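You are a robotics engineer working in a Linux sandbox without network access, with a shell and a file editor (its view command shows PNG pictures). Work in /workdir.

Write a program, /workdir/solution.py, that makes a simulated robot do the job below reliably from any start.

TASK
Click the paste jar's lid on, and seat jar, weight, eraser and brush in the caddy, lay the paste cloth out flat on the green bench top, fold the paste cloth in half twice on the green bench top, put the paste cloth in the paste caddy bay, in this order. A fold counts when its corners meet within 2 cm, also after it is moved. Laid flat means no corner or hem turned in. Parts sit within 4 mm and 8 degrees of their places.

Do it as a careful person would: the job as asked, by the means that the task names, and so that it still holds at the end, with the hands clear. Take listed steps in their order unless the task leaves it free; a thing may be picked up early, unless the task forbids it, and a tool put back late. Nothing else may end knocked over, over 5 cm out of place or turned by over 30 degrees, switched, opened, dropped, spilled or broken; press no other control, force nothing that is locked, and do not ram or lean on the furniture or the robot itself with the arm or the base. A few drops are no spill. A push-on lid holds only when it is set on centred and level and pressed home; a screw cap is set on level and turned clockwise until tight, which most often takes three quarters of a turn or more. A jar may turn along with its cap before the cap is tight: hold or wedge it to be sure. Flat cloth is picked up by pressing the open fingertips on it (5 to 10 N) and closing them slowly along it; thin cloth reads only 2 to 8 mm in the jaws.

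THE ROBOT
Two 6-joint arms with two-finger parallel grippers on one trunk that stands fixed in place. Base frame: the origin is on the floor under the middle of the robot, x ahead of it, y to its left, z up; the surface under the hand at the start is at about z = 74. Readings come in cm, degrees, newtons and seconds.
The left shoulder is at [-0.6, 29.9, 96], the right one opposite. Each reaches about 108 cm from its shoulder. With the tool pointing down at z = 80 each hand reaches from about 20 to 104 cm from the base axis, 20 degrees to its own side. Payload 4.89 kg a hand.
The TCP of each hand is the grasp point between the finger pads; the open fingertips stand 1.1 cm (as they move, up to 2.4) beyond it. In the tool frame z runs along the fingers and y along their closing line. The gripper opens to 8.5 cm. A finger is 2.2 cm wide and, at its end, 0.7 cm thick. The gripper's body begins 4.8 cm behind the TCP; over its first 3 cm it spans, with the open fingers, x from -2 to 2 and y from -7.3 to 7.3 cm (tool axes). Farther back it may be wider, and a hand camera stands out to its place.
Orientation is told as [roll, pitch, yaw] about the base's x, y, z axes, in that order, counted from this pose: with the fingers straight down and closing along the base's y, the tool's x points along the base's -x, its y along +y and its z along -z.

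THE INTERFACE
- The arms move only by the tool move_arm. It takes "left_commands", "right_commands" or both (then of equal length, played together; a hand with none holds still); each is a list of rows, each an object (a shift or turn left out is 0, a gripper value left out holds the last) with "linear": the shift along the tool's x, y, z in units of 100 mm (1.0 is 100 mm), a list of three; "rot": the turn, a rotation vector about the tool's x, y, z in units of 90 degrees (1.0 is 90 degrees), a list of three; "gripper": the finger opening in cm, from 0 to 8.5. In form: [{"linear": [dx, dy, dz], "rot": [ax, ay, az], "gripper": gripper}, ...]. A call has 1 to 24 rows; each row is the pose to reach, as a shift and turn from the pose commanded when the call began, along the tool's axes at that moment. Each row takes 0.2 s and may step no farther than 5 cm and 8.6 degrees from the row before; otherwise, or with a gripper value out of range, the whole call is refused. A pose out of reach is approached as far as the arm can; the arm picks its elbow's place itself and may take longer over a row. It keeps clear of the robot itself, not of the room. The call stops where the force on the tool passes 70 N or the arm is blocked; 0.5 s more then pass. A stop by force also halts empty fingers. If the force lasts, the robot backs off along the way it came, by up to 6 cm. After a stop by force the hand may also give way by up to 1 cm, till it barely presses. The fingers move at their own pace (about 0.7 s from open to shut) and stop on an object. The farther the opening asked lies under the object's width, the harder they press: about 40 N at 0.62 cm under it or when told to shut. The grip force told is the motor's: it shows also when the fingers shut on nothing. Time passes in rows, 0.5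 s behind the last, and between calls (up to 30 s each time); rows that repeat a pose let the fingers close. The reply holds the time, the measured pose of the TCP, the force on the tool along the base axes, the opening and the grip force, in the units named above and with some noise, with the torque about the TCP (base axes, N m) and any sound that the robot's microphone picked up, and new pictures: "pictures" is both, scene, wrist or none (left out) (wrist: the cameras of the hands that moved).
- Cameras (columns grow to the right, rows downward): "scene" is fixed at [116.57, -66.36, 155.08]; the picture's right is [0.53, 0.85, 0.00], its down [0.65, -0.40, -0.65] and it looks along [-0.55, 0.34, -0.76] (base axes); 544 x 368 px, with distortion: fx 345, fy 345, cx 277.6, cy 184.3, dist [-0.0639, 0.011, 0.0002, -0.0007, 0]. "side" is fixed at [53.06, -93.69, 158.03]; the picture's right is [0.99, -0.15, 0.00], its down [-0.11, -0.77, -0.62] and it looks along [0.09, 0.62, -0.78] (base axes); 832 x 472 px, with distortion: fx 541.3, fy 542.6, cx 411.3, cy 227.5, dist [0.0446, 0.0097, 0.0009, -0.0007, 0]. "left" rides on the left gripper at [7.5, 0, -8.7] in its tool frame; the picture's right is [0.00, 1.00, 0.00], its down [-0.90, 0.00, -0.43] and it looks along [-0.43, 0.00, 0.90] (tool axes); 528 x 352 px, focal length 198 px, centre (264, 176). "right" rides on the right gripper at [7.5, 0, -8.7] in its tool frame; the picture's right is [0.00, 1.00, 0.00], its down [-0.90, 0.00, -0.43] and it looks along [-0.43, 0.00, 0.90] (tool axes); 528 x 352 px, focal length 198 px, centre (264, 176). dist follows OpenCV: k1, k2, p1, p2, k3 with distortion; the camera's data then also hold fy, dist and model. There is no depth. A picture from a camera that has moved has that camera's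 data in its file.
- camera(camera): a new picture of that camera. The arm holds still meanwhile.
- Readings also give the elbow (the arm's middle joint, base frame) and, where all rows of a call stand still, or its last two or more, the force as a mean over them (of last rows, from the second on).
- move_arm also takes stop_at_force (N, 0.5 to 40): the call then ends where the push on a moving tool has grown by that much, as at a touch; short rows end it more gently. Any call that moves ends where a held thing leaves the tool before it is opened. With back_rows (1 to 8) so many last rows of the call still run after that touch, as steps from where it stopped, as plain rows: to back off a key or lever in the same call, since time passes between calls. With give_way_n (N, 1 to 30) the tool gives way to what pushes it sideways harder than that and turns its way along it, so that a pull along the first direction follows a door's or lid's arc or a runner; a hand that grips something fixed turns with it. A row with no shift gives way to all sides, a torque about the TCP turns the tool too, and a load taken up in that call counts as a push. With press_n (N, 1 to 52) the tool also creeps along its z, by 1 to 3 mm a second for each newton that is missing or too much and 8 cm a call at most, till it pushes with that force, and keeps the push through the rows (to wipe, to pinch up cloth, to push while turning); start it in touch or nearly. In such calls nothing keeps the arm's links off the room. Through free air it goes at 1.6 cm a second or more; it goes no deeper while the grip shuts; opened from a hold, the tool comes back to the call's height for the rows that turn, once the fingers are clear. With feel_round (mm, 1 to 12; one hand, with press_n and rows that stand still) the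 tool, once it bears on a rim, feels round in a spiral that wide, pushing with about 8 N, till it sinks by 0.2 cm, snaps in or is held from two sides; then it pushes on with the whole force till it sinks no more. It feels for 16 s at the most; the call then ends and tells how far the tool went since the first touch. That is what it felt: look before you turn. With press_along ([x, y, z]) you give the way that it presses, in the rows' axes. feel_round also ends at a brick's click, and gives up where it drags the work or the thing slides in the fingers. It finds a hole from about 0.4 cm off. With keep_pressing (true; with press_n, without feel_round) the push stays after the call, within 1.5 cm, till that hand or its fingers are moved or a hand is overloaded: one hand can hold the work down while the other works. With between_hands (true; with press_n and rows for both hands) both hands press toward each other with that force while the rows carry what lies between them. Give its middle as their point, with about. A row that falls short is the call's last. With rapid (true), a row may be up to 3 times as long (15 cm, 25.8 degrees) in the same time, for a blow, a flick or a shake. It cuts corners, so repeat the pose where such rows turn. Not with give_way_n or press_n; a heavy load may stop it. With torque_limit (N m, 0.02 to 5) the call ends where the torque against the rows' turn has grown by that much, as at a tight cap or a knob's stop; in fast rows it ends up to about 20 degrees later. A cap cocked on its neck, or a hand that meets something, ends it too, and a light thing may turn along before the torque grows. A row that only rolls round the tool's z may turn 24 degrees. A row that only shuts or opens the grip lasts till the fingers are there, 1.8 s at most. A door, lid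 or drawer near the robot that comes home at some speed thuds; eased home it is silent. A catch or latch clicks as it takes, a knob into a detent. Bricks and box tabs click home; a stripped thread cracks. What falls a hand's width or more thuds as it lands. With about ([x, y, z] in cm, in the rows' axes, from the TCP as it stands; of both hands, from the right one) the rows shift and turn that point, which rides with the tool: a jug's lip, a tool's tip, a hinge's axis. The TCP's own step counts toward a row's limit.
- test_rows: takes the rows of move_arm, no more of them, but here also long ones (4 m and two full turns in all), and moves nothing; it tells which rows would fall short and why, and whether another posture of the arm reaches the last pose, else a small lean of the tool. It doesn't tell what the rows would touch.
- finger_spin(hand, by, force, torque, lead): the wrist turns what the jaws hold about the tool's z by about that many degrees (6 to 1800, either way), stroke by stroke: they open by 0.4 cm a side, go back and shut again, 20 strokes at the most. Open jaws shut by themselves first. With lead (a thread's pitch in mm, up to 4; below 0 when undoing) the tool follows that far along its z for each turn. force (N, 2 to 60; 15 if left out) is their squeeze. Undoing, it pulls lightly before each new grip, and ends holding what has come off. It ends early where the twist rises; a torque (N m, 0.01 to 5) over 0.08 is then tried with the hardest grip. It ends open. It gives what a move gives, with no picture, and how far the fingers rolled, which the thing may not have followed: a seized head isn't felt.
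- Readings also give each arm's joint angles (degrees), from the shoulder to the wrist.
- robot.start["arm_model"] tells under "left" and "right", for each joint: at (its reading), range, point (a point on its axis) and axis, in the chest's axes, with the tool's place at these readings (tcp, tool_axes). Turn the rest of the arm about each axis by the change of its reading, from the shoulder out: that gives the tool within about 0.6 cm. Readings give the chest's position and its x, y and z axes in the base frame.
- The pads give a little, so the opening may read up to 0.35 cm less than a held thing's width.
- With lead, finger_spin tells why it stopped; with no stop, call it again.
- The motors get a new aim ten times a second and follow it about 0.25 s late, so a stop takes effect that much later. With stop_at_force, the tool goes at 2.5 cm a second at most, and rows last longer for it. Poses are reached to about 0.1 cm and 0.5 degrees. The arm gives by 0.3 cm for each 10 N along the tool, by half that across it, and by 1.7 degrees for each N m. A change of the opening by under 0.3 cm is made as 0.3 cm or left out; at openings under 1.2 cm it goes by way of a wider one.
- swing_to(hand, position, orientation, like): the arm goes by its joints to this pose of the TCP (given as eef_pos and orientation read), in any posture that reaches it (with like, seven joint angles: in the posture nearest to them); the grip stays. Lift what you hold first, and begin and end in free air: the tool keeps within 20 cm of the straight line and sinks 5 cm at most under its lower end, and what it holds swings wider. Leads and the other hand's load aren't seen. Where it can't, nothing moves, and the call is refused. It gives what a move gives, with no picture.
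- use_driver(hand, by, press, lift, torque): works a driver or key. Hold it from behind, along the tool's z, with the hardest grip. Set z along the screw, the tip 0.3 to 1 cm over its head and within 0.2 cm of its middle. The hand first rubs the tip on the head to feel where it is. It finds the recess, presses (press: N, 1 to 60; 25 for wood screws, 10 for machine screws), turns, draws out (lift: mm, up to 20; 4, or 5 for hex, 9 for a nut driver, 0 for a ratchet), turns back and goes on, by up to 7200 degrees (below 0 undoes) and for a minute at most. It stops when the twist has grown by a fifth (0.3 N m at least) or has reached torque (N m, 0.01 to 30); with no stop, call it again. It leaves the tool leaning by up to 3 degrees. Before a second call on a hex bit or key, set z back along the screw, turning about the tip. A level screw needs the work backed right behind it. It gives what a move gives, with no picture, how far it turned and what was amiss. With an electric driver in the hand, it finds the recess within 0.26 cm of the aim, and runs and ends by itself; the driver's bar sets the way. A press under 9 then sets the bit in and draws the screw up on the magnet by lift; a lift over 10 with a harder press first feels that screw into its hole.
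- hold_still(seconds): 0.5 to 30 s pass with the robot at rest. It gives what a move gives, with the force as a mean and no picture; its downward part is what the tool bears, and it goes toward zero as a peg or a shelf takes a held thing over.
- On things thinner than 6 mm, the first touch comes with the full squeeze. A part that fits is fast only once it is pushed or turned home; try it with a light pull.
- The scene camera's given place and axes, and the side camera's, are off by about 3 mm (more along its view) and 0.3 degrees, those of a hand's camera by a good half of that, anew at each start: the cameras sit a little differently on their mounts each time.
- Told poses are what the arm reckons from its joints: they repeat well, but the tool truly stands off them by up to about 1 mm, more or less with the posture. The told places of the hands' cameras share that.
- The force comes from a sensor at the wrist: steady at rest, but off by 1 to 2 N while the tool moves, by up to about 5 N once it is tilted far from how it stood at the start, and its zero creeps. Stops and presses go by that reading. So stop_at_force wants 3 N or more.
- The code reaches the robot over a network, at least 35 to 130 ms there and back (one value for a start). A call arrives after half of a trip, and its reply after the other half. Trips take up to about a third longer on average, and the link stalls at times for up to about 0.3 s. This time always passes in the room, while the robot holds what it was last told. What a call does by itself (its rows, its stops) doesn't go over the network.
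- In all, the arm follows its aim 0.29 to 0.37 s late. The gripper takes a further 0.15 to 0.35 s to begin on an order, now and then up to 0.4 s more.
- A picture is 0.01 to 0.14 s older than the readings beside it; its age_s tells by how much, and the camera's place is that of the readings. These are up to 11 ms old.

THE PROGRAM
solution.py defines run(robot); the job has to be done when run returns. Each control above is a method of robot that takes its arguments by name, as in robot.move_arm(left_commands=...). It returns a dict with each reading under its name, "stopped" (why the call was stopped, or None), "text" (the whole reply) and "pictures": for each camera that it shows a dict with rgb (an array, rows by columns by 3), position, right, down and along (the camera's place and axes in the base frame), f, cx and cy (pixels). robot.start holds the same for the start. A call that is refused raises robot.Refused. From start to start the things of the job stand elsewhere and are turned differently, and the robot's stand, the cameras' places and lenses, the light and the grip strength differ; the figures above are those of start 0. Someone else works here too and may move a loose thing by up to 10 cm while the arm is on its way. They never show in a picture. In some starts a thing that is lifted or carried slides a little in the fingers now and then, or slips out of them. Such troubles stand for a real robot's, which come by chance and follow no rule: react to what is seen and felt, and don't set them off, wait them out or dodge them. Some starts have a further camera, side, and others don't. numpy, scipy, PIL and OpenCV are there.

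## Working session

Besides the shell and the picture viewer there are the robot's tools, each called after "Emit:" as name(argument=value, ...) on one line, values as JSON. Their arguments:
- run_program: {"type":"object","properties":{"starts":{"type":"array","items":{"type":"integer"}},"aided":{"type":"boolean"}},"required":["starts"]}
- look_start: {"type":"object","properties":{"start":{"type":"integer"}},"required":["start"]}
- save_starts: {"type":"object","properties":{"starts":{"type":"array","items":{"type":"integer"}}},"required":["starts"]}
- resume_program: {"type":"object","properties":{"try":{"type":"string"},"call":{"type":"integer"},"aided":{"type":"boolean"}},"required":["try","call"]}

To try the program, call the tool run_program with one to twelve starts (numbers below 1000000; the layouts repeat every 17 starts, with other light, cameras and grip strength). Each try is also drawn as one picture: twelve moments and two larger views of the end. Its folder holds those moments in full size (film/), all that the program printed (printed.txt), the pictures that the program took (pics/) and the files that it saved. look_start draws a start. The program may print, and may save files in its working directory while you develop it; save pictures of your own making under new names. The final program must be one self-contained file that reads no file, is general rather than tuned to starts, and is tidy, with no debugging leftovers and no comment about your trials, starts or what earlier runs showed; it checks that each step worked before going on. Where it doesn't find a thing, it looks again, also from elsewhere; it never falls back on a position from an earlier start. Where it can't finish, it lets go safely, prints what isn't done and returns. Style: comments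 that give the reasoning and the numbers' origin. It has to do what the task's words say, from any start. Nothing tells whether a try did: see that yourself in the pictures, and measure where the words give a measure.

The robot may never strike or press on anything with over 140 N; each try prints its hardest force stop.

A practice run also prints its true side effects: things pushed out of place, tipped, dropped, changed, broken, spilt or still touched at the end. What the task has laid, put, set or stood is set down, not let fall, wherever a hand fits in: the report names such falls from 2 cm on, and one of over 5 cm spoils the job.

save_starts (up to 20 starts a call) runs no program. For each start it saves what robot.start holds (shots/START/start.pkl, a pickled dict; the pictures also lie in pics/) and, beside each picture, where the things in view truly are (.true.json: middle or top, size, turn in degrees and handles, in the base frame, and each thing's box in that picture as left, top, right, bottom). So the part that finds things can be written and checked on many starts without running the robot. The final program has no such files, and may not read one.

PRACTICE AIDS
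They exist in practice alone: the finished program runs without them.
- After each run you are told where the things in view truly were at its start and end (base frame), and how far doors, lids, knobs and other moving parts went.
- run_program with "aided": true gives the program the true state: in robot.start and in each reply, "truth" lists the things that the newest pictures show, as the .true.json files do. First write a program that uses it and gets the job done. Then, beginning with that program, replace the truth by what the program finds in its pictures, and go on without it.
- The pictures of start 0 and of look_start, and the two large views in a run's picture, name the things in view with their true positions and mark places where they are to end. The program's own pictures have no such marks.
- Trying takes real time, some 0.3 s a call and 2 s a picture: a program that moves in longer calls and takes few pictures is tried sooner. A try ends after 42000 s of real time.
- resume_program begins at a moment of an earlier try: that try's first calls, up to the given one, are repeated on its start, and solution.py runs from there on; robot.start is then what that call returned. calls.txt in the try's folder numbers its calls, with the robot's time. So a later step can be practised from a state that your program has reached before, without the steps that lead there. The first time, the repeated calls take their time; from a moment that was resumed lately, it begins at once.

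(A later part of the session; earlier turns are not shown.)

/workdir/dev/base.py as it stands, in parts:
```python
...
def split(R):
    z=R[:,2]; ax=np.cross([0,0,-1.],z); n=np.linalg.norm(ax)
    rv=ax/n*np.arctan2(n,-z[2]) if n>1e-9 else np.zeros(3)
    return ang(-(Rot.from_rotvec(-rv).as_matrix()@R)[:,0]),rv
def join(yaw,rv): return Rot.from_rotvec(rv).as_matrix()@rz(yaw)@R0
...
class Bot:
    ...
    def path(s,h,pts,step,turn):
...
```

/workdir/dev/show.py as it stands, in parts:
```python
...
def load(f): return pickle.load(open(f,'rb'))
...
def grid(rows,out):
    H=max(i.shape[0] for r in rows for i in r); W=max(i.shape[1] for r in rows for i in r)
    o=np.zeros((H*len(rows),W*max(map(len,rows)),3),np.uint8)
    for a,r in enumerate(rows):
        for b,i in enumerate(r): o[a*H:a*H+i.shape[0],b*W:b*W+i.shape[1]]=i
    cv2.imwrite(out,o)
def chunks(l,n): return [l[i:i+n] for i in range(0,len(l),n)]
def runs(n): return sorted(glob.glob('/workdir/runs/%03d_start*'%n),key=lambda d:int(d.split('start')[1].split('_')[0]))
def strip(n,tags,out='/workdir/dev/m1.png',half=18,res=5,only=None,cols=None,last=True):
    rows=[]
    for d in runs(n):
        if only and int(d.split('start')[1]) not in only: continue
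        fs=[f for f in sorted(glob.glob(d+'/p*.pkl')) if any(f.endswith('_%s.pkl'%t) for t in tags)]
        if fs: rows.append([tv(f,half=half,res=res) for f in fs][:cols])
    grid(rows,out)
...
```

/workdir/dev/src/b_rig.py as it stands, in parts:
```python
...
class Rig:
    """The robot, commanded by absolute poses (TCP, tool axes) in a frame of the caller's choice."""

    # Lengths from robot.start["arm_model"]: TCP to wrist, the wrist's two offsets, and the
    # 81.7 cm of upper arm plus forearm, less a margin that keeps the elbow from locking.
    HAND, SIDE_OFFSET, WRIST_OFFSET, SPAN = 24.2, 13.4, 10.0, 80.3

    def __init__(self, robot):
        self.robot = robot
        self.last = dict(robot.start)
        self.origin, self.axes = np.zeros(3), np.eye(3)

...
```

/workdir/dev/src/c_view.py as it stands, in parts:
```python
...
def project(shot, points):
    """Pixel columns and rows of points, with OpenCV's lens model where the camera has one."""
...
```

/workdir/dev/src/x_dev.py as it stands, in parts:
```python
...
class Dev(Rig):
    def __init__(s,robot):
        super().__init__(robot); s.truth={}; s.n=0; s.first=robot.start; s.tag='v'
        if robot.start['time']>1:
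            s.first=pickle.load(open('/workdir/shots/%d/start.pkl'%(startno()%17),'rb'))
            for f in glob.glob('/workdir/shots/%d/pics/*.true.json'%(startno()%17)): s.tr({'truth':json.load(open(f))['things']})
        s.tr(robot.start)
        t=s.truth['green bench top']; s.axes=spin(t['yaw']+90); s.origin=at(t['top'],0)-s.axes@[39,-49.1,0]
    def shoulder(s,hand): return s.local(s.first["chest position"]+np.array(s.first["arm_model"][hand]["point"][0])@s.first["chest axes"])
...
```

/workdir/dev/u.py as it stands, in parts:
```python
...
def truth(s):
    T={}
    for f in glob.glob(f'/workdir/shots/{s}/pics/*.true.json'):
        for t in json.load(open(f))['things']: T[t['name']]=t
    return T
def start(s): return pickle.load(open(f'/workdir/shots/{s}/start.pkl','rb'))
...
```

```bash
cd /workdir
python - <<'E'
import sys; sys.path.insert(0,'dev')
from show import *
rows=[]
for s in (8,10,11,12):
    r=[]
    for f in sorted(glob.glob('runs/020_start%d/p*_half.pkl'%s)):
        p=load(f); im=p['rgb'][:,:,::-1].copy()
        for i,q in enumerate(p['corners']):
            c=project(p,q).astype(int); cv2.circle(im,tuple(c.tolist()),3,(0,0,255),-1); cv2.putText(im,str(i),tuple((c+4).tolist()),0,.4,(0,0,255),1)
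        cv2.putText(im,'%d %s'%(s,p['hand'][0]),(3,12),0,.5,(0,0,255),1); r.append(im)
    rows.append(r)
grid(rows,'dev/m1.png')
strip(20,['laid','out','relaid'],out='dev/m2.png',only=[4,9,12,10],half=19,res=5,cols=6)
E
```

```text
(no output)
```

View /workdir/dev/m1.png

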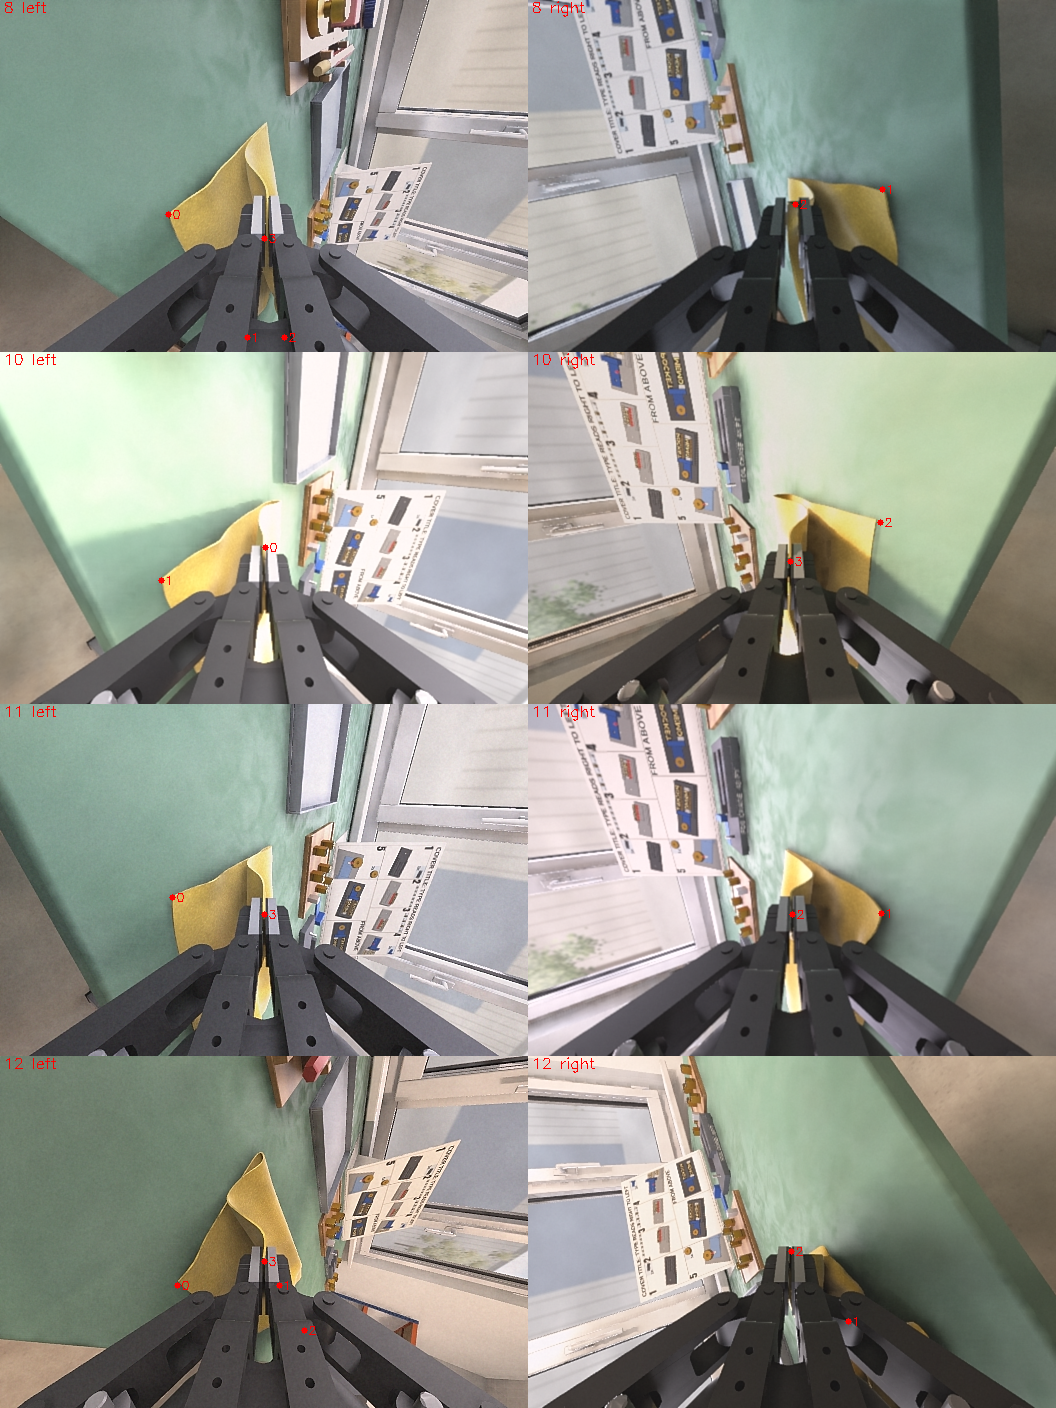

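View /workdir/dev/m2.png

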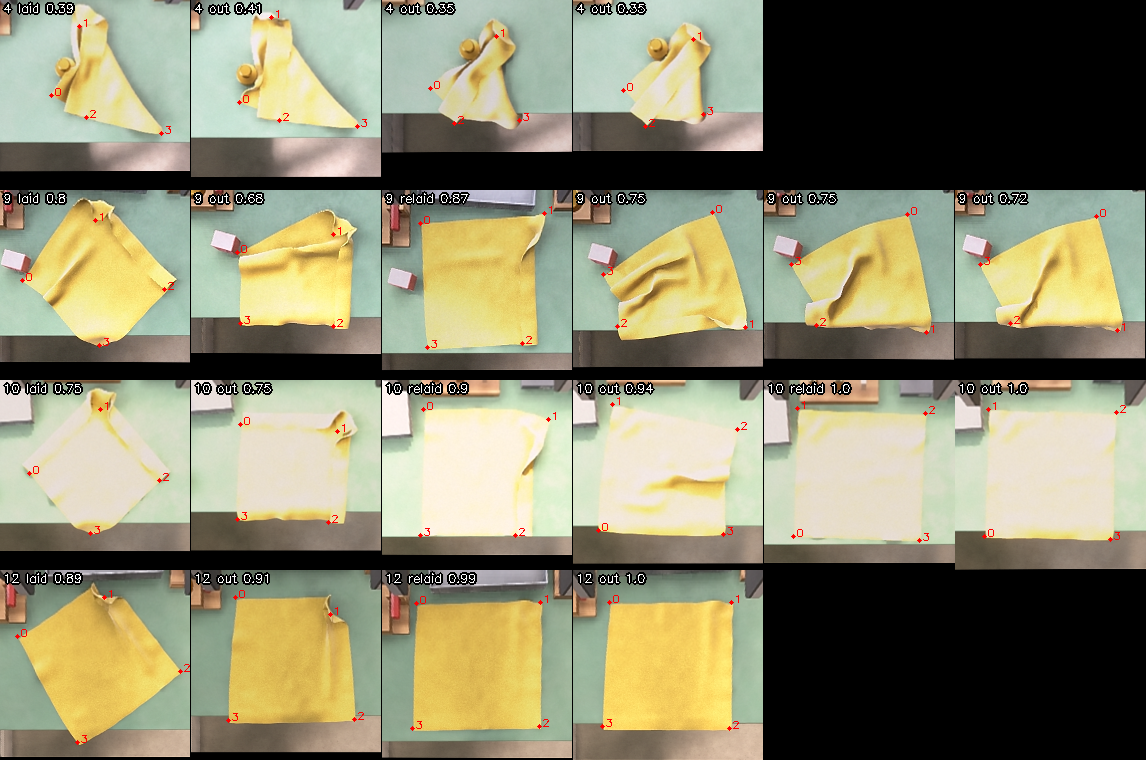

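```bash
cd /workdir && grep -h '^bite\|^hang\|^bitten\|^take' runs/020_start{12,8,10,11}/log.txt | cut -c1-140; python - <<'E'
import sys; sys.path.insert(0,'dev')
from show import *
import json
for n in range(17):
    s=start(n); T=truth(n); t=T['green bench top']; a=np.radians(t['yaw']+90); R=np.array([[np.cos(a),-np.sin(a)],[np.sin(a),np.cos(a)]]); o=np.array(t['top'][:2])-R@[39,-49.1]
    print(n,[((np.array(s['arm_model'][h]['point'][0][:2])-o)@R).round().tolist() for h in('left','right')],end='; ')
print(s['arm_model']['right']['range'])
rows=[[],[]]
for k,s in enumerate((12,8)):
    for f in sorted(glob.glob('runs/020_start%d/p*.pkl'%s)):
        if f.split('_')[-1][:-4] in('bite','hang'):
            p=load(f); im=cv2.resize(p['rgb'][:,:,::-1],(396,264))
            cv2.putText(im,'%d %s %s'%(s,p['hand'][0],f[-12:]),(3,12),0,.5,(0,0,255),1); rows[k].append(im)
grid(rows,'dev/m1.png')
E
```

```text
take -47.6 -22.2
bite t 160.8 right [ -3.1 -45.2  75.4] 45 [ 42. -42.] F [-6.2, 13.1, 1.9] w 0.16
bite t 160.8 left [ -3.2 -23.   75.3] -124 [ 49. -33.] F [-1.1, 9.3, 0.3] w 0.16
bitten #87 [[21.9 -23.2 0.1] [17.1 -42.3 3.8] [-2.2 -47.3 0.1] [-2.3 -22.2 1.1]] 0.9 3.8
hang #90 [[25.6 -23.0 3.7] [25.1 -46.8 3.6] [20.0 -46.8 26.3] [19.8 -21.7 27.4]] 0.22 27.4
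take -47.8 -22.0
bite t 214.5 right [ -3.1 -45.4  75.3] 45 [ 42. -42.] F [-6.2, 14.7, 1.4] w 0.16
bite t 214.5 left [ -3.2 -22.8  75.4] -124 [ 49. -33.] F [-2.9, 11.8, -0.5] w 0.16
bitten #112 [[22.7 -23.4 0.1] [22.7 -47.9 0.1] [-2.5 -47.5 0.2] [-2.2 -22.1 1.0]] 1.0 1.3
hang #114 [[-0.3 -22.8 0.2] [0.0 -47.8 0.1] [-7.8 -47.1 20.1] [-7.4 -21.7 21.0]] 0.33 21.2
take -46.0 -20.6
bite t 191.9 right [ -3.1 -44.1  75.6] 70 [ 56. -20.] F [-1.7, 8.0, -5.5] w 0.21
bite t 191.9 left [ -3.  -21.7  75.5] -105 [ 58. -15.] F [-0.5, -1.1, -2.3] w 1.08
bitten #89 [[15.7 -21.9 0.7] [15.2 -41.4 0.2] [-3.1 -45.2 1.3] [-1.9 -21.0 0.4]] 0.78 3.0
hang #92 [[23.7 -23.1 3.4] [27.2 -46.6 4.6] [21.7 -46.6 26.9] [22.6 -22.5 26.4]] 0.12 27.2
take -47.8 -21.8
bite t 252.6 right [ -3.1 -45.9  75.5] 70 [ 56. -21.] F [-0.1, 6.7, -6.9] w 0.87
bite t 252.6 left [ -3.  -23.   75.7] -105 [ 58. -16.] F [0.1, -1.0, 1.5] w 0.21
bitten #121 [[21.5 -22.2 0.1] [21.9 -47.3 0.1] [-2.9 -47.2 0.7] [-3.1 -23.7 1.6]] 0.94 1.6
hang #123 [[-8.7 -22.5 -2.4] [-6.3 -46.6 -2.3] [-8.8 -47.1 20.5] [-9.0 -23.7 20.9]] 0.16 21.0
take -70.0 -48.4
bite t 64.2 right [ -2.9 -68.5  75.5] 90 [60.  0.] F [-2.4, -0.3, 2.3] w 0.23
bite t 64.2 left [ -2.9 -49.9  75.4] -90 [60. -0.] F [-3.1, -1.8, -1.5] w 0.2
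bitten #24 [[15.2 -48.5 0.6] [14.7 -67.7 0.2] [-3.3 -66.5 1.8] [-3.4 -49.4 1.7]] 0.73 3.1
hang #27 [[24.6 -50.8 4.2] [29.5 -68.9 5.6] [21.6 -68.2 27.6] [21.5 -51.2 27.8]] 0.15 27.8
take -73.2 -47.8
bite t 126.3 right [ -2.9 -71.7  75.7] 90 [60. -0.] F [-0.5, -0.9, 3.4] w 0.16
bite t 126.3 left [ -2.8 -49.3  75.5] -90 [60.  0.] F [-0.9, -2.8, -2.2] w 0.16
bitten #49 [[-1.7 -47.5 0.9] [23.0 -50.7 0.6] [18.4 -75.7 0.3] [-2.6 -72.9 1.5]] 0.93 2.8
hang #52 [[23.1 -48.0 26.6] [24.5 -49.5 2.1] [24.5 -74.4 3.3] [22.3 -73.3 26.9]] 0.15 27.0
take -73.8 -48.0
bite t 181.5 right [ -2.8 -72.3  75.7] 90 [60.  0.] F [0.5, -0.2, 4.1] w 0.16
bite t 181.5 left [ -2.9 -49.5  75.4] -90 [60.  0.] F [-3.1, -2.2, -1.8] w 0.16
bitten #73 [[-2.1 -47.9 0.9] [23.0 -48.8 0.6] [22.5 -74.3 0.3] [-2.5 -73.4 1.5]] 1.0 1.5
hang #75 [[-8.2 -47.9 20.8] [-2.4 -50.3 -3.2] [-5.1 -74.1 -3.1] [-8.7 -73.5 20.8]] 0.16 20.9
bite t 224.8 right [ -2.8 -72.   75.6] -90 [60. -0.] F [-3.1, 0.6, 1.0] w 0.23
bitten #95 [[4.4 -48.6 0.2] [4.1 -48.8 0.1] [-2.3 -73.4 1.3] [-2.3 -73.1 1.4]] 0.52 1.4
bite t 263.6 left [ -2.8 -51.1  75.8] -90 [61. -0.] F [1.0, -3.2, 3.4] w 0.44
bitten #117 [[-2.4 -48.2 0.6] [-2.5 -48.6 0.7] [-2.6 -49.5 1.8] [-2.5 -49.8 1.5]] 0.28 1.8
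take -73.6 -48.8
bite t 60.4 right [ -2.9 -72.1  75.7] 90 [60.  0.] F [-2.1, -1.4, 5.6] w 0.21
bite t 60.4 left [ -2.8 -50.3  75.6] -90 [60.  0.] F [0.7, -1.1, 2.4] w 0.15
bitten #24 [[16.0 -50.3 0.6] [15.1 -71.3 0.8] [-2.8 -72.7 1.6] [-2.1 -48.7 1.2]] 0.83 2.2
hang #27 [[25.0 -49.2 2.7] [25.7 -73.1 3.3] [22.1 -72.4 26.8] [22.5 -48.3 26.9]] 0.16 27.0
take -73.8 -48.2
bite t 113.1 right [ -3.  -72.3  75.4] 90 [60.  0.] F [-4.9, -1.5, -0.1] w 0.21
bite t 113.1 left [ -2.8 -49.7  75.7] -90 [60.  0.] F [0.7, -1.1, 4.2] w 0.15
bitten #48 [[22.0 -48.7 0.1] [22.2 -73.4 0.8] [-2.4 -73.1 1.1] [-2.6 -48.6 1.6]] 0.96 1.6
hang #50 [[-7.6 -48.6 -2.7] [-4.8 -73.0 -2.8] [-8.4 -73.1 20.9] [-8.8 -48.7 21.0]] 0.16 21.0
bite t 154.1 right [ -2.8 -71.4  75.7] -90 [60.  0.] F [-3.2, -1.6, 4.6] w 0.29
bitten #70 [[4.2 -49.2 0.1] [-2.3 -73.3 1.2] [-2.3 -72.8 1.3] [3.9 -49.1 0.2]] 0.51 1.4
bite t 189.2 left [ -2.7 -48.6  75.9] -90 [61. -0.] F [1.1, -0.7, 7.6] w 0.4
bitten #92 [[-1.8 -46.8 1.3] [-2.6 -47.8 1.9] [-2.8 -48.7 1.9] [-2.3 -46.9 1.8]] 0.26 2.8
0 [[-84.0, -1.0], [-25.0, -61.0]]; 1 [[-53.0, 2.0], [-53.0, -82.0]]; 2 [[-53.0, 2.0], [-53.0, -82.0]]; 3 [[-53.0, 2.0], [-53.0, -82.0]]; 4 [[-84.0, -11.0], [-25.0, -71.0]]; 5 [[-84.0, -1.0], [-25.0, -61.0]]; Traceback (most recent call last):
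  File "<stdin>", line 5, in <module>
KeyError: 'green bench top'
```

View /workdir/runs/020_start12/film.png

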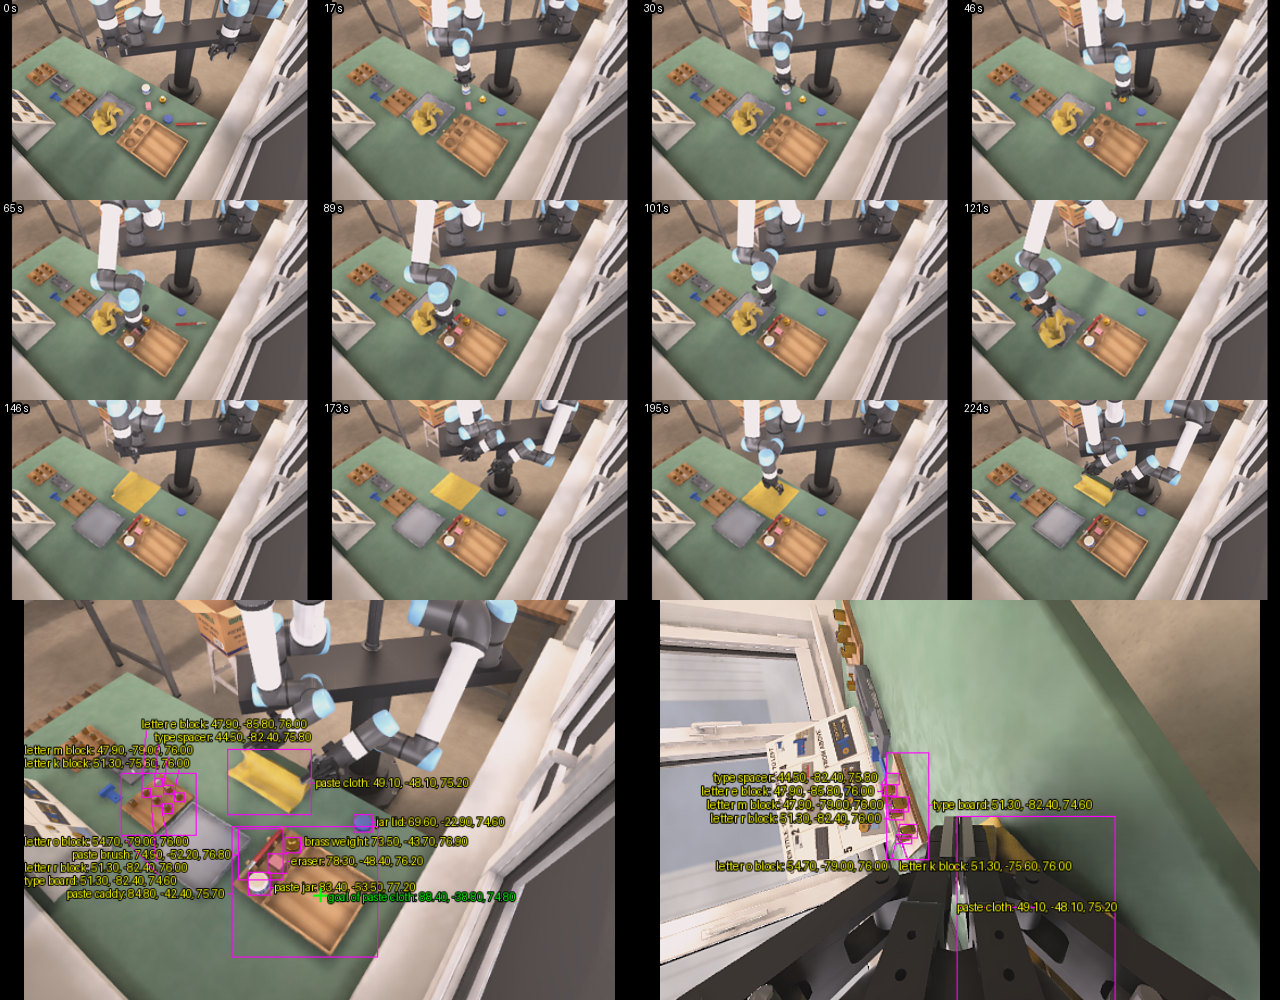

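```bash
cd /workdir
ls runs/020_start0 | head -40; python - <<'E'
import sys; sys.path.insert(0,'dev')
from show import *
im=[]
for s,t in ((0,'strip'),(0,'over_jar'),(0,'set_jar'),(8,'set_weight'),(8,'set_eraser'),(12,'set_brush')):
    f=sorted(glob.glob('runs/020_start%d/p*_%s.pkl'%(s,t)))[-1]; im.append(load(f)['rgb'][:,:,::-1])
grid(chunks(im,2),'dev/m1.png')
im=[cv2.imread('shots/%d/pics/000_scene.png'%n) if os.path.exists('shots/%d/pics/000_scene.png'%n) else cv2.imread(glob.glob('shots/%d/pics/*scene.png'%n)[0]) for n in (1,4,6,10,15,16)]
grid(chunks(im,2),'dev/m2.png')
E
cat dev/u.py
```

```text
calls.txt
film
film.png
log.txt
p001_strip.pkl
p002_strip.pkl
p003_over_lid.pkl
p004_set_lid.pkl
p005_over_jar.pkl
p006_set_jar.pkl
p007_over_weight.pkl
p008_over_weight.pkl
p009_over_weight.pkl
p010_set_weight.pkl
p011_over_eraser.pkl
p012_set_eraser.pkl
p013_over_brush.pkl
p014_set_brush.pkl
p015_tray.pkl
p016_tray.pkl
p017_laid.pkl
p018_out.pkl
p019_abort.pkl
pics
printed.txt
solution.py
import json,glob,pickle,numpy as np,cv2
def truth(s):
    T={}
    for f in glob.glob(f'/workdir/shots/{s}/pics/*.true.json'):
        for t in json.load(open(f))['things']: T[t['name']]=t
    return T
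def start(s): return pickle.load(open(f'/workdir/shots/{s}/start.pkl','rb'))
def loadpic(path):
    p=json.load(open(path[:-4]+'.json')); p={k:(np.array(v) if isinstance(v,list) else v) for k,v in p.items()}
    p['rgb']=cv2.imread(path)[:,:,::-1].copy(); return p
def project(p,X):
    d=np.asarray(X,float)-p['position']; z=d@p['along']; z=np.where(z>1e-3,z,1e-3); x=d@p['right']/z; y=d@p['down']/z
    if 'dist' in p:
        k1,k2,p1,p2,k3=p['dist']; r=np.minimum(x*x+y*y,4); g=1+k1*r+k2*r*r+k3*r**3
        x,y=x*g+2*p1*x*y+p2*(r+2*x*x),y*g+p1*(r+2*y*y)+2*p2*x*y
    return np.stack([p['f']*x+p['cx'],p.get('fy',p['f'])*y+p['cy']],-1)
def bayframe(T):
    b=T['paste caddy bay']; a=np.radians(b['yaw']+90); R=np.array([[np.cos(a),-np.sin(a)],[np.sin(a),np.cos(a)]])
    return np.array(b['top'][:2]),R
def topview(p,o,R,xr,yr,z,res,grid=10):
    xs=np.arange(xr[1],xr[0],-1/res); ys=np.arange(yr[1],yr[0],-1/res)
    X,Y=np.meshgrid(xs,ys,indexing='ij'); P=np.stack([X,Y],-1)@R.T+o
    uv=project(p,np.concatenate([P,np.full(X.shape+(1,),z)],-1)).astype(np.float32)
    im=cv2.remap(p['rgb'][:,:,::-1].copy(),uv[...,0]-.5,uv[...,1]-.5,cv2.INTER_CUBIC)
    if grid:
        for x in np.arange(np.ceil(xr[0]/grid)*grid,xr[1],grid):
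            r=int(round((xr[1]-x)*res)); cv2.putText(im,'%g'%x,(0,r),0,.4,(0,0,255),1)
            for y in np.arange(np.ceil(yr[0]/grid)*grid,yr[1],grid):
                c=int(round((yr[1]-y)*res)); cv2.drawMarker(im,(c,r),(0,0,255),cv2.MARKER_CROSS,5)
        for y in np.arange(np.ceil(yr[0]/grid)*grid,yr[1],grid):
            c=int(round((yr[1]-y)*res)); cv2.putText(im,'%g'%y,(c,12),0,.4,(0,0,255),1)
    return im
```

View /workdir/dev/m1.png

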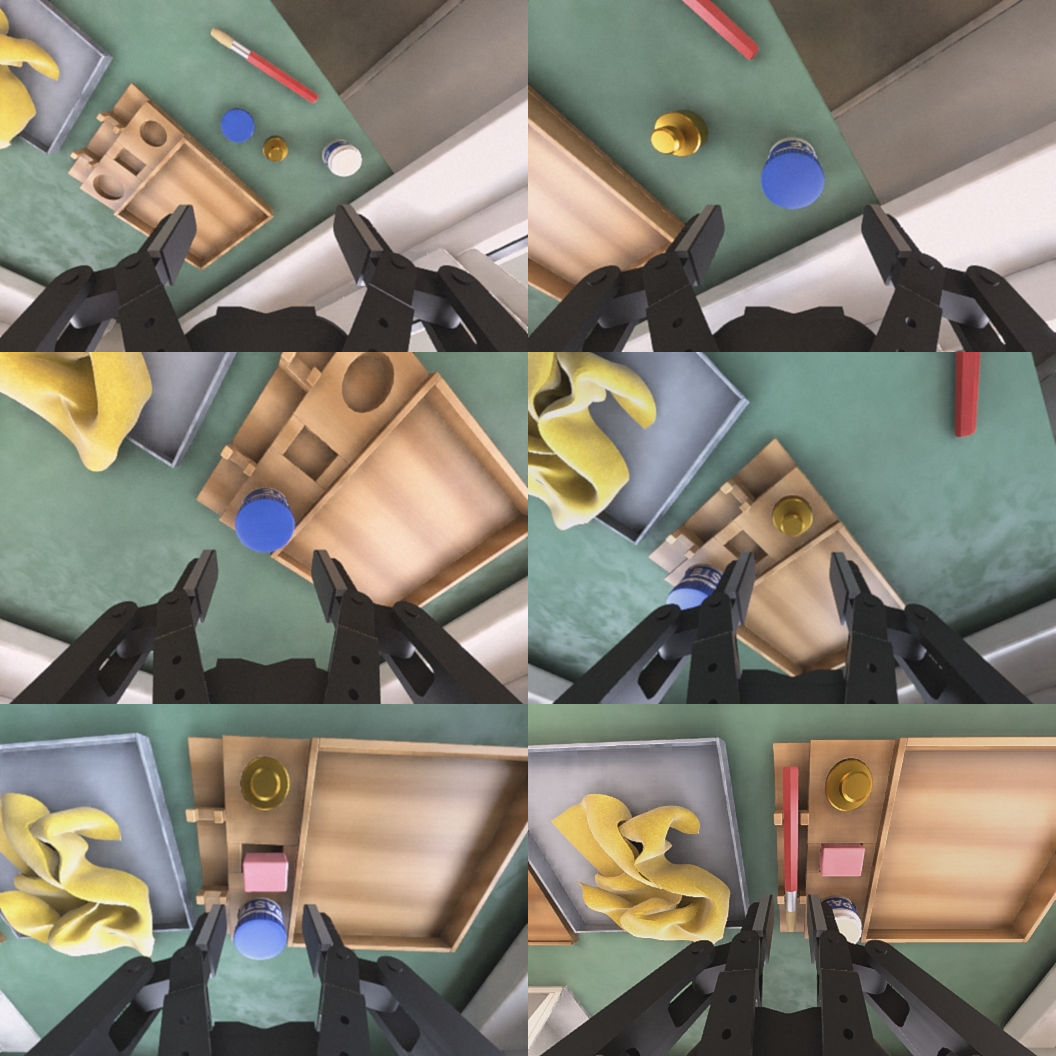

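View /workdir/dev/m2.png

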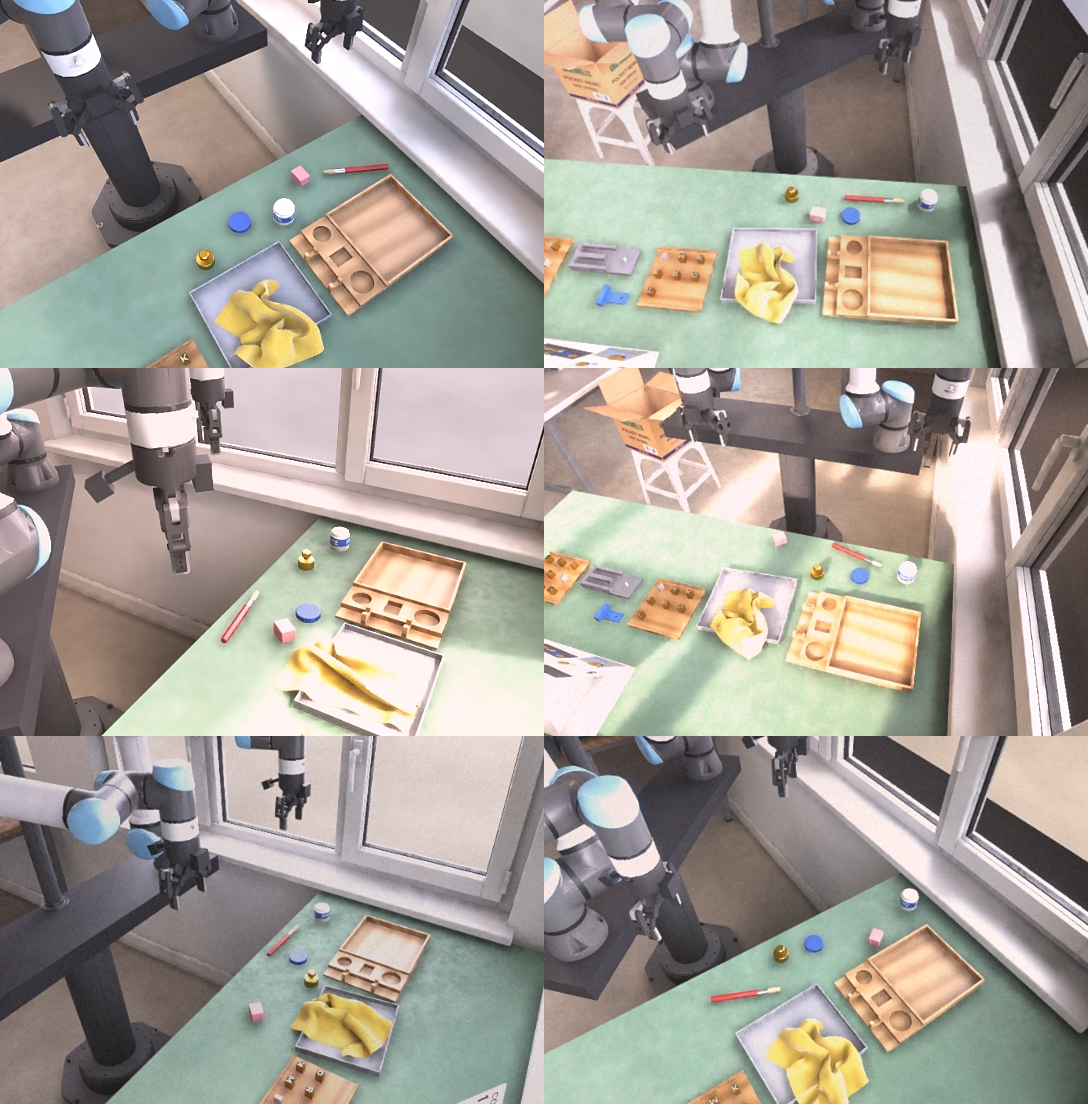

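```bash
cd /workdir && ls runs | sed 's/_start.*//' | uniq -c | tr '\n' ' '; for r in 011 017 019 020; do echo; echo -n "$r: "; for d in runs/${r}_start*; do n=$(ls $d/p*_over_* 2>/dev/null | wc -l); m=$(ls $d/p*_strip* 2>/dev/null | wc -l); echo -n "${d##*start}:$m/$n "; done; done; ls runs/011_start1 | head -30 | tr '\n' ' '; python - <<'E'
import sys; sys.path.insert(0,'dev')
from show import *
p=load(sorted(glob.glob('runs/011_start1/p*.pkl'))[0]); print(p.keys()); 
for k,v in load('runs/020_start0/p002_strip.pkl')['truth'].items():
    if k in('paste jar','jar lid','brass weight','eraser','paste brush','paste caddy','paste caddy bay','drip tray'): print(v)
E
```

```text
      1 002       4 003      12 004       1 005      12 006       9 007      12 008       8 009      10 010      12 011       1 012       1 013       1 014       1 015       1 016      12 017       2 018      12 019      12 020 
011: 0:2/5 1:2/5 10:2/5 11:2/5 12:2/5 13:2/5 2:2/5 3:2/5 4:2/5 5:2/5 8:2/5 9:2/5 
017: 0:2/5 1:0/0 10:2/7 11:0/0 12:2/5 13:2/5 2:2/5 3:0/0 4:2/5 5:2/5 8:2/5 9:2/5 
019: 0:2/5 1:0/0 10:0/0 11:0/0 12:2/5 13:2/5 2:0/0 3:0/0 4:2/5 5:2/5 8:2/5 9:2/5 
020: 0:2/7 1:0/0 10:0/0 11:0/0 12:2/5 13:2/1 2:0/0 3:0/0 4:2/5 5:2/5 8:2/5 9:2/5 calls.txt film film.png log.txt p001_strip.pkl p002_strip.pkl p003_caddy.pkl p004_caddy.pkl p005_caddy.pkl p006_over_lid.pkl p007_held_lid.pkl p008_set_lid.pkl p009_over_jar.pkl p010_held_jar.pkl p011_set_jar.pkl p012_over_weight.pkl p013_held_weight.pkl p014_set_weight.pkl p015_over_eraser.pkl p016_held_eraser.pkl p017_set_eraser.pkl p018_over_brush.pkl p019_held_brush.pkl p020_set_brush.pkl p021_seated.pkl p022_tray.pkl p023_laid.pkl p024_shoved.pkl p025_abort.pkl pics dict_keys(['position', 'right', 'down', 'along', 'f', 'cx', 'cy', 'age_s', 'rgb', 'truth',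 'frame', 'corners', 'open'])
{'name': 'paste jar', 'centre': [76.4, -13.6, 76.4], 'size': [5.0, 5.0, 4.8], 'yaw': 132.0, 'tilt': 0, 'foot_top_z': [74.0, 78.8]}
{'name': 'brass weight', 'centre': [75.6, -24.3, 76.1], 'size': [4.0, 4.0, 4.3], 'yaw': -46.0, 'tilt': 0, 'foot_top_z': [74.0, 78.3]}
{'name': 'eraser', 'centre': [51.8, -52.8, 75.4], 'size': [4.0, 3.0, 2.8], 'yaw': -99.0, 'tilt': 0, 'foot_top_z': [74.0, 76.8]}
{'name': 'paste brush', 'centre': [63.8, -26.1, 74.6], 'size': [1.5, 17.0, 1.3], 'yaw': 152.0, 'tilt': 0, 'foot_top_z': [74.0, 75.3]}
{'name': 'jar lid', 'centre': [72.1, -30.5, 74.6], 'size': [5.2, 5.2, 1.2], 'yaw': 140.0, 'tilt': 0, 'foot_top_z': [74.0, 75.2]}
{'name': 'paste caddy bay', 'top': [88.5, -38.8, 74.8], 'size': [19.6, 20.0], 'yaw': -135.0}
{'name': 'drip tray', 'centre': [62.7, -63.1, 74.9], 'size': [22.6, 20.0, 1.8], 'yaw': -133.0, 'tilt': 0, 'foot_top_z': [74.0, 75.8]}
{'name': 'paste caddy', 'centre': [84.9, -42.4, 75.7], 'size': [31.0, 21.2, 3.4], 'yaw': -135.0, 'tilt': 0, 'foot_top_z': [74.0, 77.4]}
```

```bash
cd /workdir && cat > dev/data.py <<'E'
"""pictures with truth in the bench frame (dev only)"""
import sys,glob,pickle,os,numpy as np,cv2
sys.path.insert(0,'/workdir/dev')
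from show import grid,chunks
def lib(*names):
    G={}; exec(''.join(open('/workdir/dev/src/%s.py'%n).read() for n in names),G); return G
NAMES={'lid':'jar lid','jar':'paste jar','weight':'brass weight','eraser':'eraser','brush':'paste brush','bay':'paste caddy bay','tray':'drip tray'}
def pic(f):
    p=pickle.load(open(f,'rb')); T=p['truth']; t=T['green bench top']; a=t['yaw']+90; c,s=np.cos(np.radians(a)),np.sin(np.radians(a)); R=np.array([[c,-s,0],[s,c,0],[0,0,1]])
    o=np.array([*t['top'][:2],0])-R@[39,-49.1,0]
    if '/011_' in f: p['position']=p['position']+[31,0,0]; p['corners']=p['corners']+[31,0,0]
    elif 'frame' in p:
        o2,a2=p['frame']; c,s=np.cos(np.radians(a2)),np.sin(np.radians(a2)); R2=np.array([[c,-s,0],[s,c,0],[0,0,1]])
        p['position']=(o2+R2@p['position']-o)@R
        for k in('right','down','along'): p[k]=(R2@p[k])@R
    p['T']={k:((np.array(T[n].get('centre',T[n].get('top')))-o)@R,T[n]['yaw']-a+(90 if k in('brush','bay','tray') else 0)) for k,n in NAMES.items() if n in T}
    p['name']=f.split('runs/')[1].replace('_start','/').replace('.pkl',''); return p
def pics(tag,runs=('011','017','019','020'),start='*'): return [f for r in runs for f in sorted(glob.glob('/workdir/runs/%s_start%s/p*_%s.pkl'%(r,start,tag)))]
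def label(im,t): im=np.ascontiguousarray(im); cv2.putText(im,t,(3,12),0,.4,(0,0,0),3); cv2.putText(im,t,(3,12),0,.4,(255,255,255),1); return im
E
python - <<'E'
import sys; sys.path.insert(0,'dev')
from data import *
G=lib('a_geom','c_view')
im=[]
for f in pics('strip',['011'])[1::2]:
    p=pic(f); im.append(label(cv2.resize(p['rgb'][:,:,::-1],(396,264),interpolation=cv2.INTER_AREA),p['name']))
grid(chunks(im,3),'dev/m1.png')
for f in pics('caddy',['011'],0): p=pic(f); print(p['position'].round(1),p['right'].round(2),p['along'].round(2))
p=pic(pics('set_jar',['020'],0)[0]); p=pic(pics('caddy',['011'],0)[0])
o=[]
for z in (75.8,):
    P=G['Plan'](p,(18,-23),(44,-5),z,30); i=np.clip(P.rgb[:,:,::-1]*1.1,0,255).astype(np.uint8).copy()
    for x in range(18,44):
        for y in range(-23,-5): cv2.circle(i,((y+23)*30,(x-18)*30),1,(0,0,255),-1)
    o.append(i)
o.append(cv2.resize(p['rgb'][:,:,::-1],None,fx=1.5,fy=1.5,interpolation=cv2.INTER_CUBIC))
grid([o],'dev/m2.png')
E
```

```text
[24.4 -8.1 96.6] [0.49 0.87 0.  ] [ 0.37 -0.21 -0.9 ]
[ 25.4 -17.   96.7] [-0.66  0.76  0.  ] [ 0.32  0.28 -0.9 ]
[ 33.6 -19.   96.7] [-0.94 -0.35 -0.  ] [-0.15  0.4  -0.9 ]
```

View /workdir/dev/m1.png

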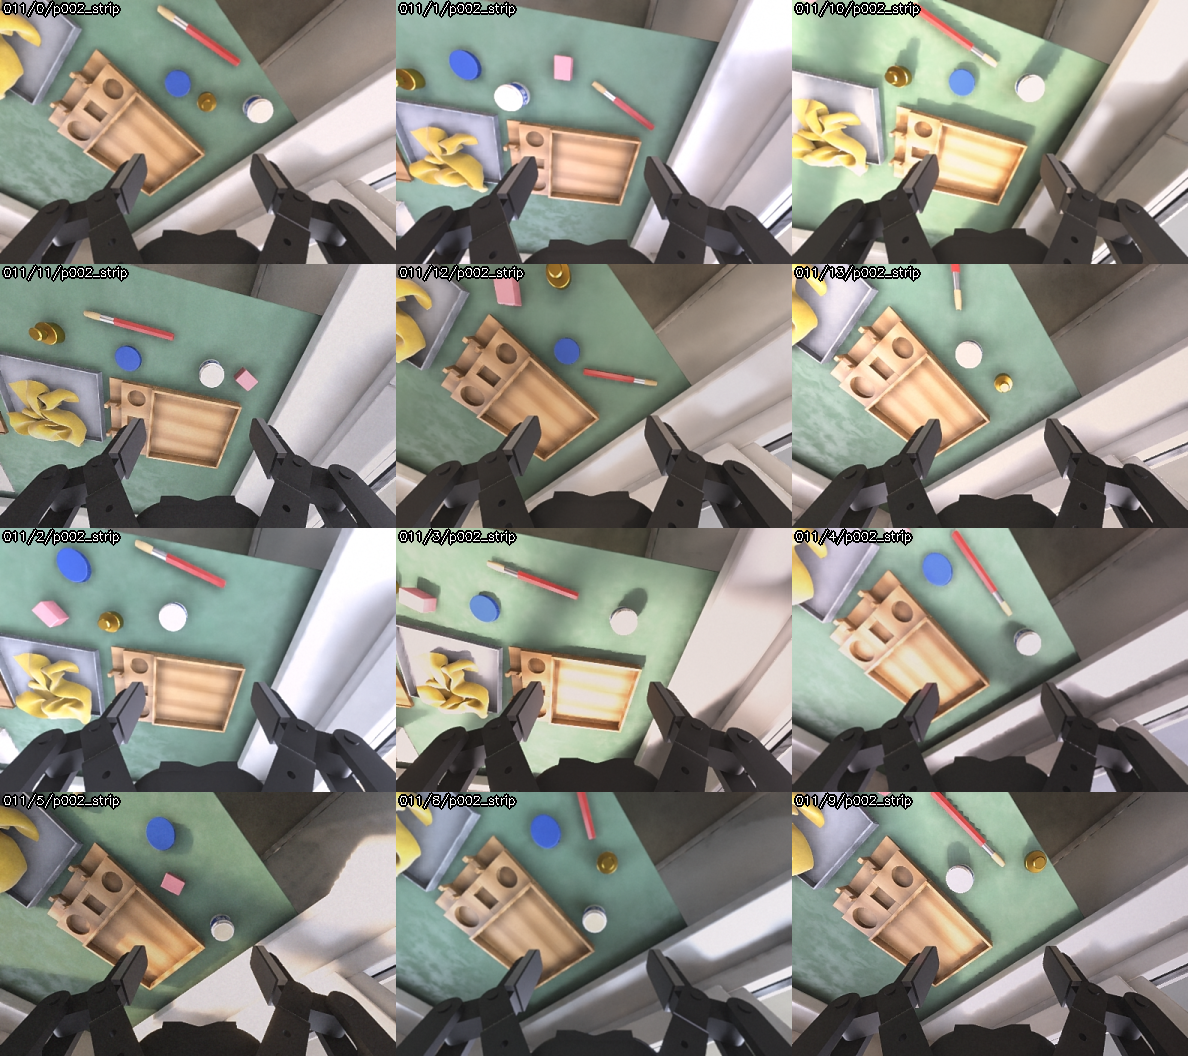

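View /workdir/dev/m2.png

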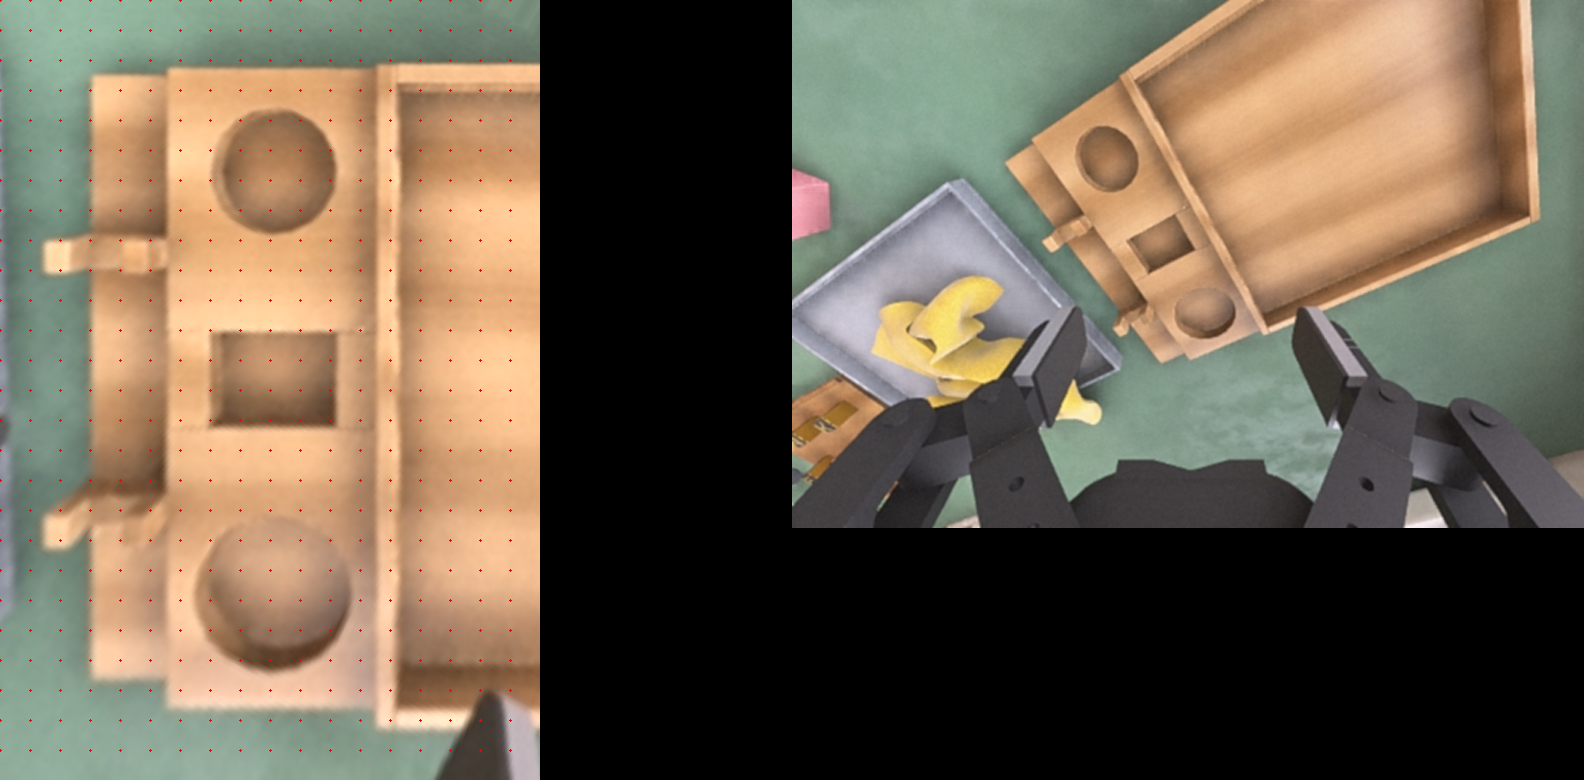

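```bash
cd /workdir && grep -h '^press' runs/0{17,19,20}_start*/log.txt | cut -c1-150 | awk 'NR%2==0'; grep -h '^moved' runs/0{17,19,20}_start*/log.txt | tr '\n' ';'; echo; python - <<'E'
import json,glob
d=json.load(open(glob.glob('/workdir/shots/0/pics/*scene.true.json')[0])); print([k for k in d]); print([t['name'] for t in d['things']])
import sys; sys.path.insert(0,'/workdir/dev')
from data import *
G=lib('a_geom','c_view'); rows=[]
for s in (0,10):
  for kind in ('over','held'):
    r=[]
    for n in ('lid','jar','weight','eraser','brush'):
        p=pic(pics(kind+'_'+n,['011'],s)[0]); c=G['project'](p,p['T'][n][0]).astype(int); h=110 if n=='brush' else 60; c=np.clip(c,[h,h],[528-h,352-h])
        r.append(cv2.resize(p['rgb'][c[1]-h:c[1]+h,c[0]-h:c[0]+h,::-1],(220,220),interpolation=cv2.INTER_CUBIC))
    rows.append(r)
grid(rows,'/workdir/dev/m1.png')
E
```

```text
press 0.27 0.1 [-6.3, -2.6, 26.5] ['heard: snap']
press 0.31 0.09 [-6.3, -1.5, 25.7] ['heard: snap', 'stops so far: 1']
press 0.26 -0.22 [-4.8, -0.8, 22.7] ['the left forearm leant on something, up to 4 N', 'heard: snap', 'stops so far: 1']
press 0.27 -0.3 [-1.3, -0.7, 20.1] ['the left forearm leant on something, up to 10 N', 'heard: snap', 'stops so far: 1']
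press 0.27 0.05 [-4.6, -1.5, 26.0] ['heard: snap']
press 0.28 0.08 [-4.7, -1.2, 26.3] ['heard: snap']
press 0.28 -0.37 [-0.9, -0.8, 19.5] ['heard: snap']
press 0.25 -0.04 [-6.8, -0.3, 26.2] ['heard: snap']
press 0.85 0.84 [-6.8, 1.0, 30.0] []
press 0.65 -0.02 [-5.5, -1.2, 22.9] ['heard: snap']
press 0.25 -0.34 [-3.0, -1.5, 19.6] ['heard: snap']
moved weight [-3.   3.3];moved weight [-2.5  2.7];moved weight [ 3.1 -4.9];moved weight [ 0.9 -1.3];
['time_s', 'things']
['paste jar', 'brass weight', 'eraser', 'paste brush', 'jar lid', 'paste cloth', 'green bench top', 'paste caddy bay', 'second right window handle', 'drip tray', 'letter k block']
```

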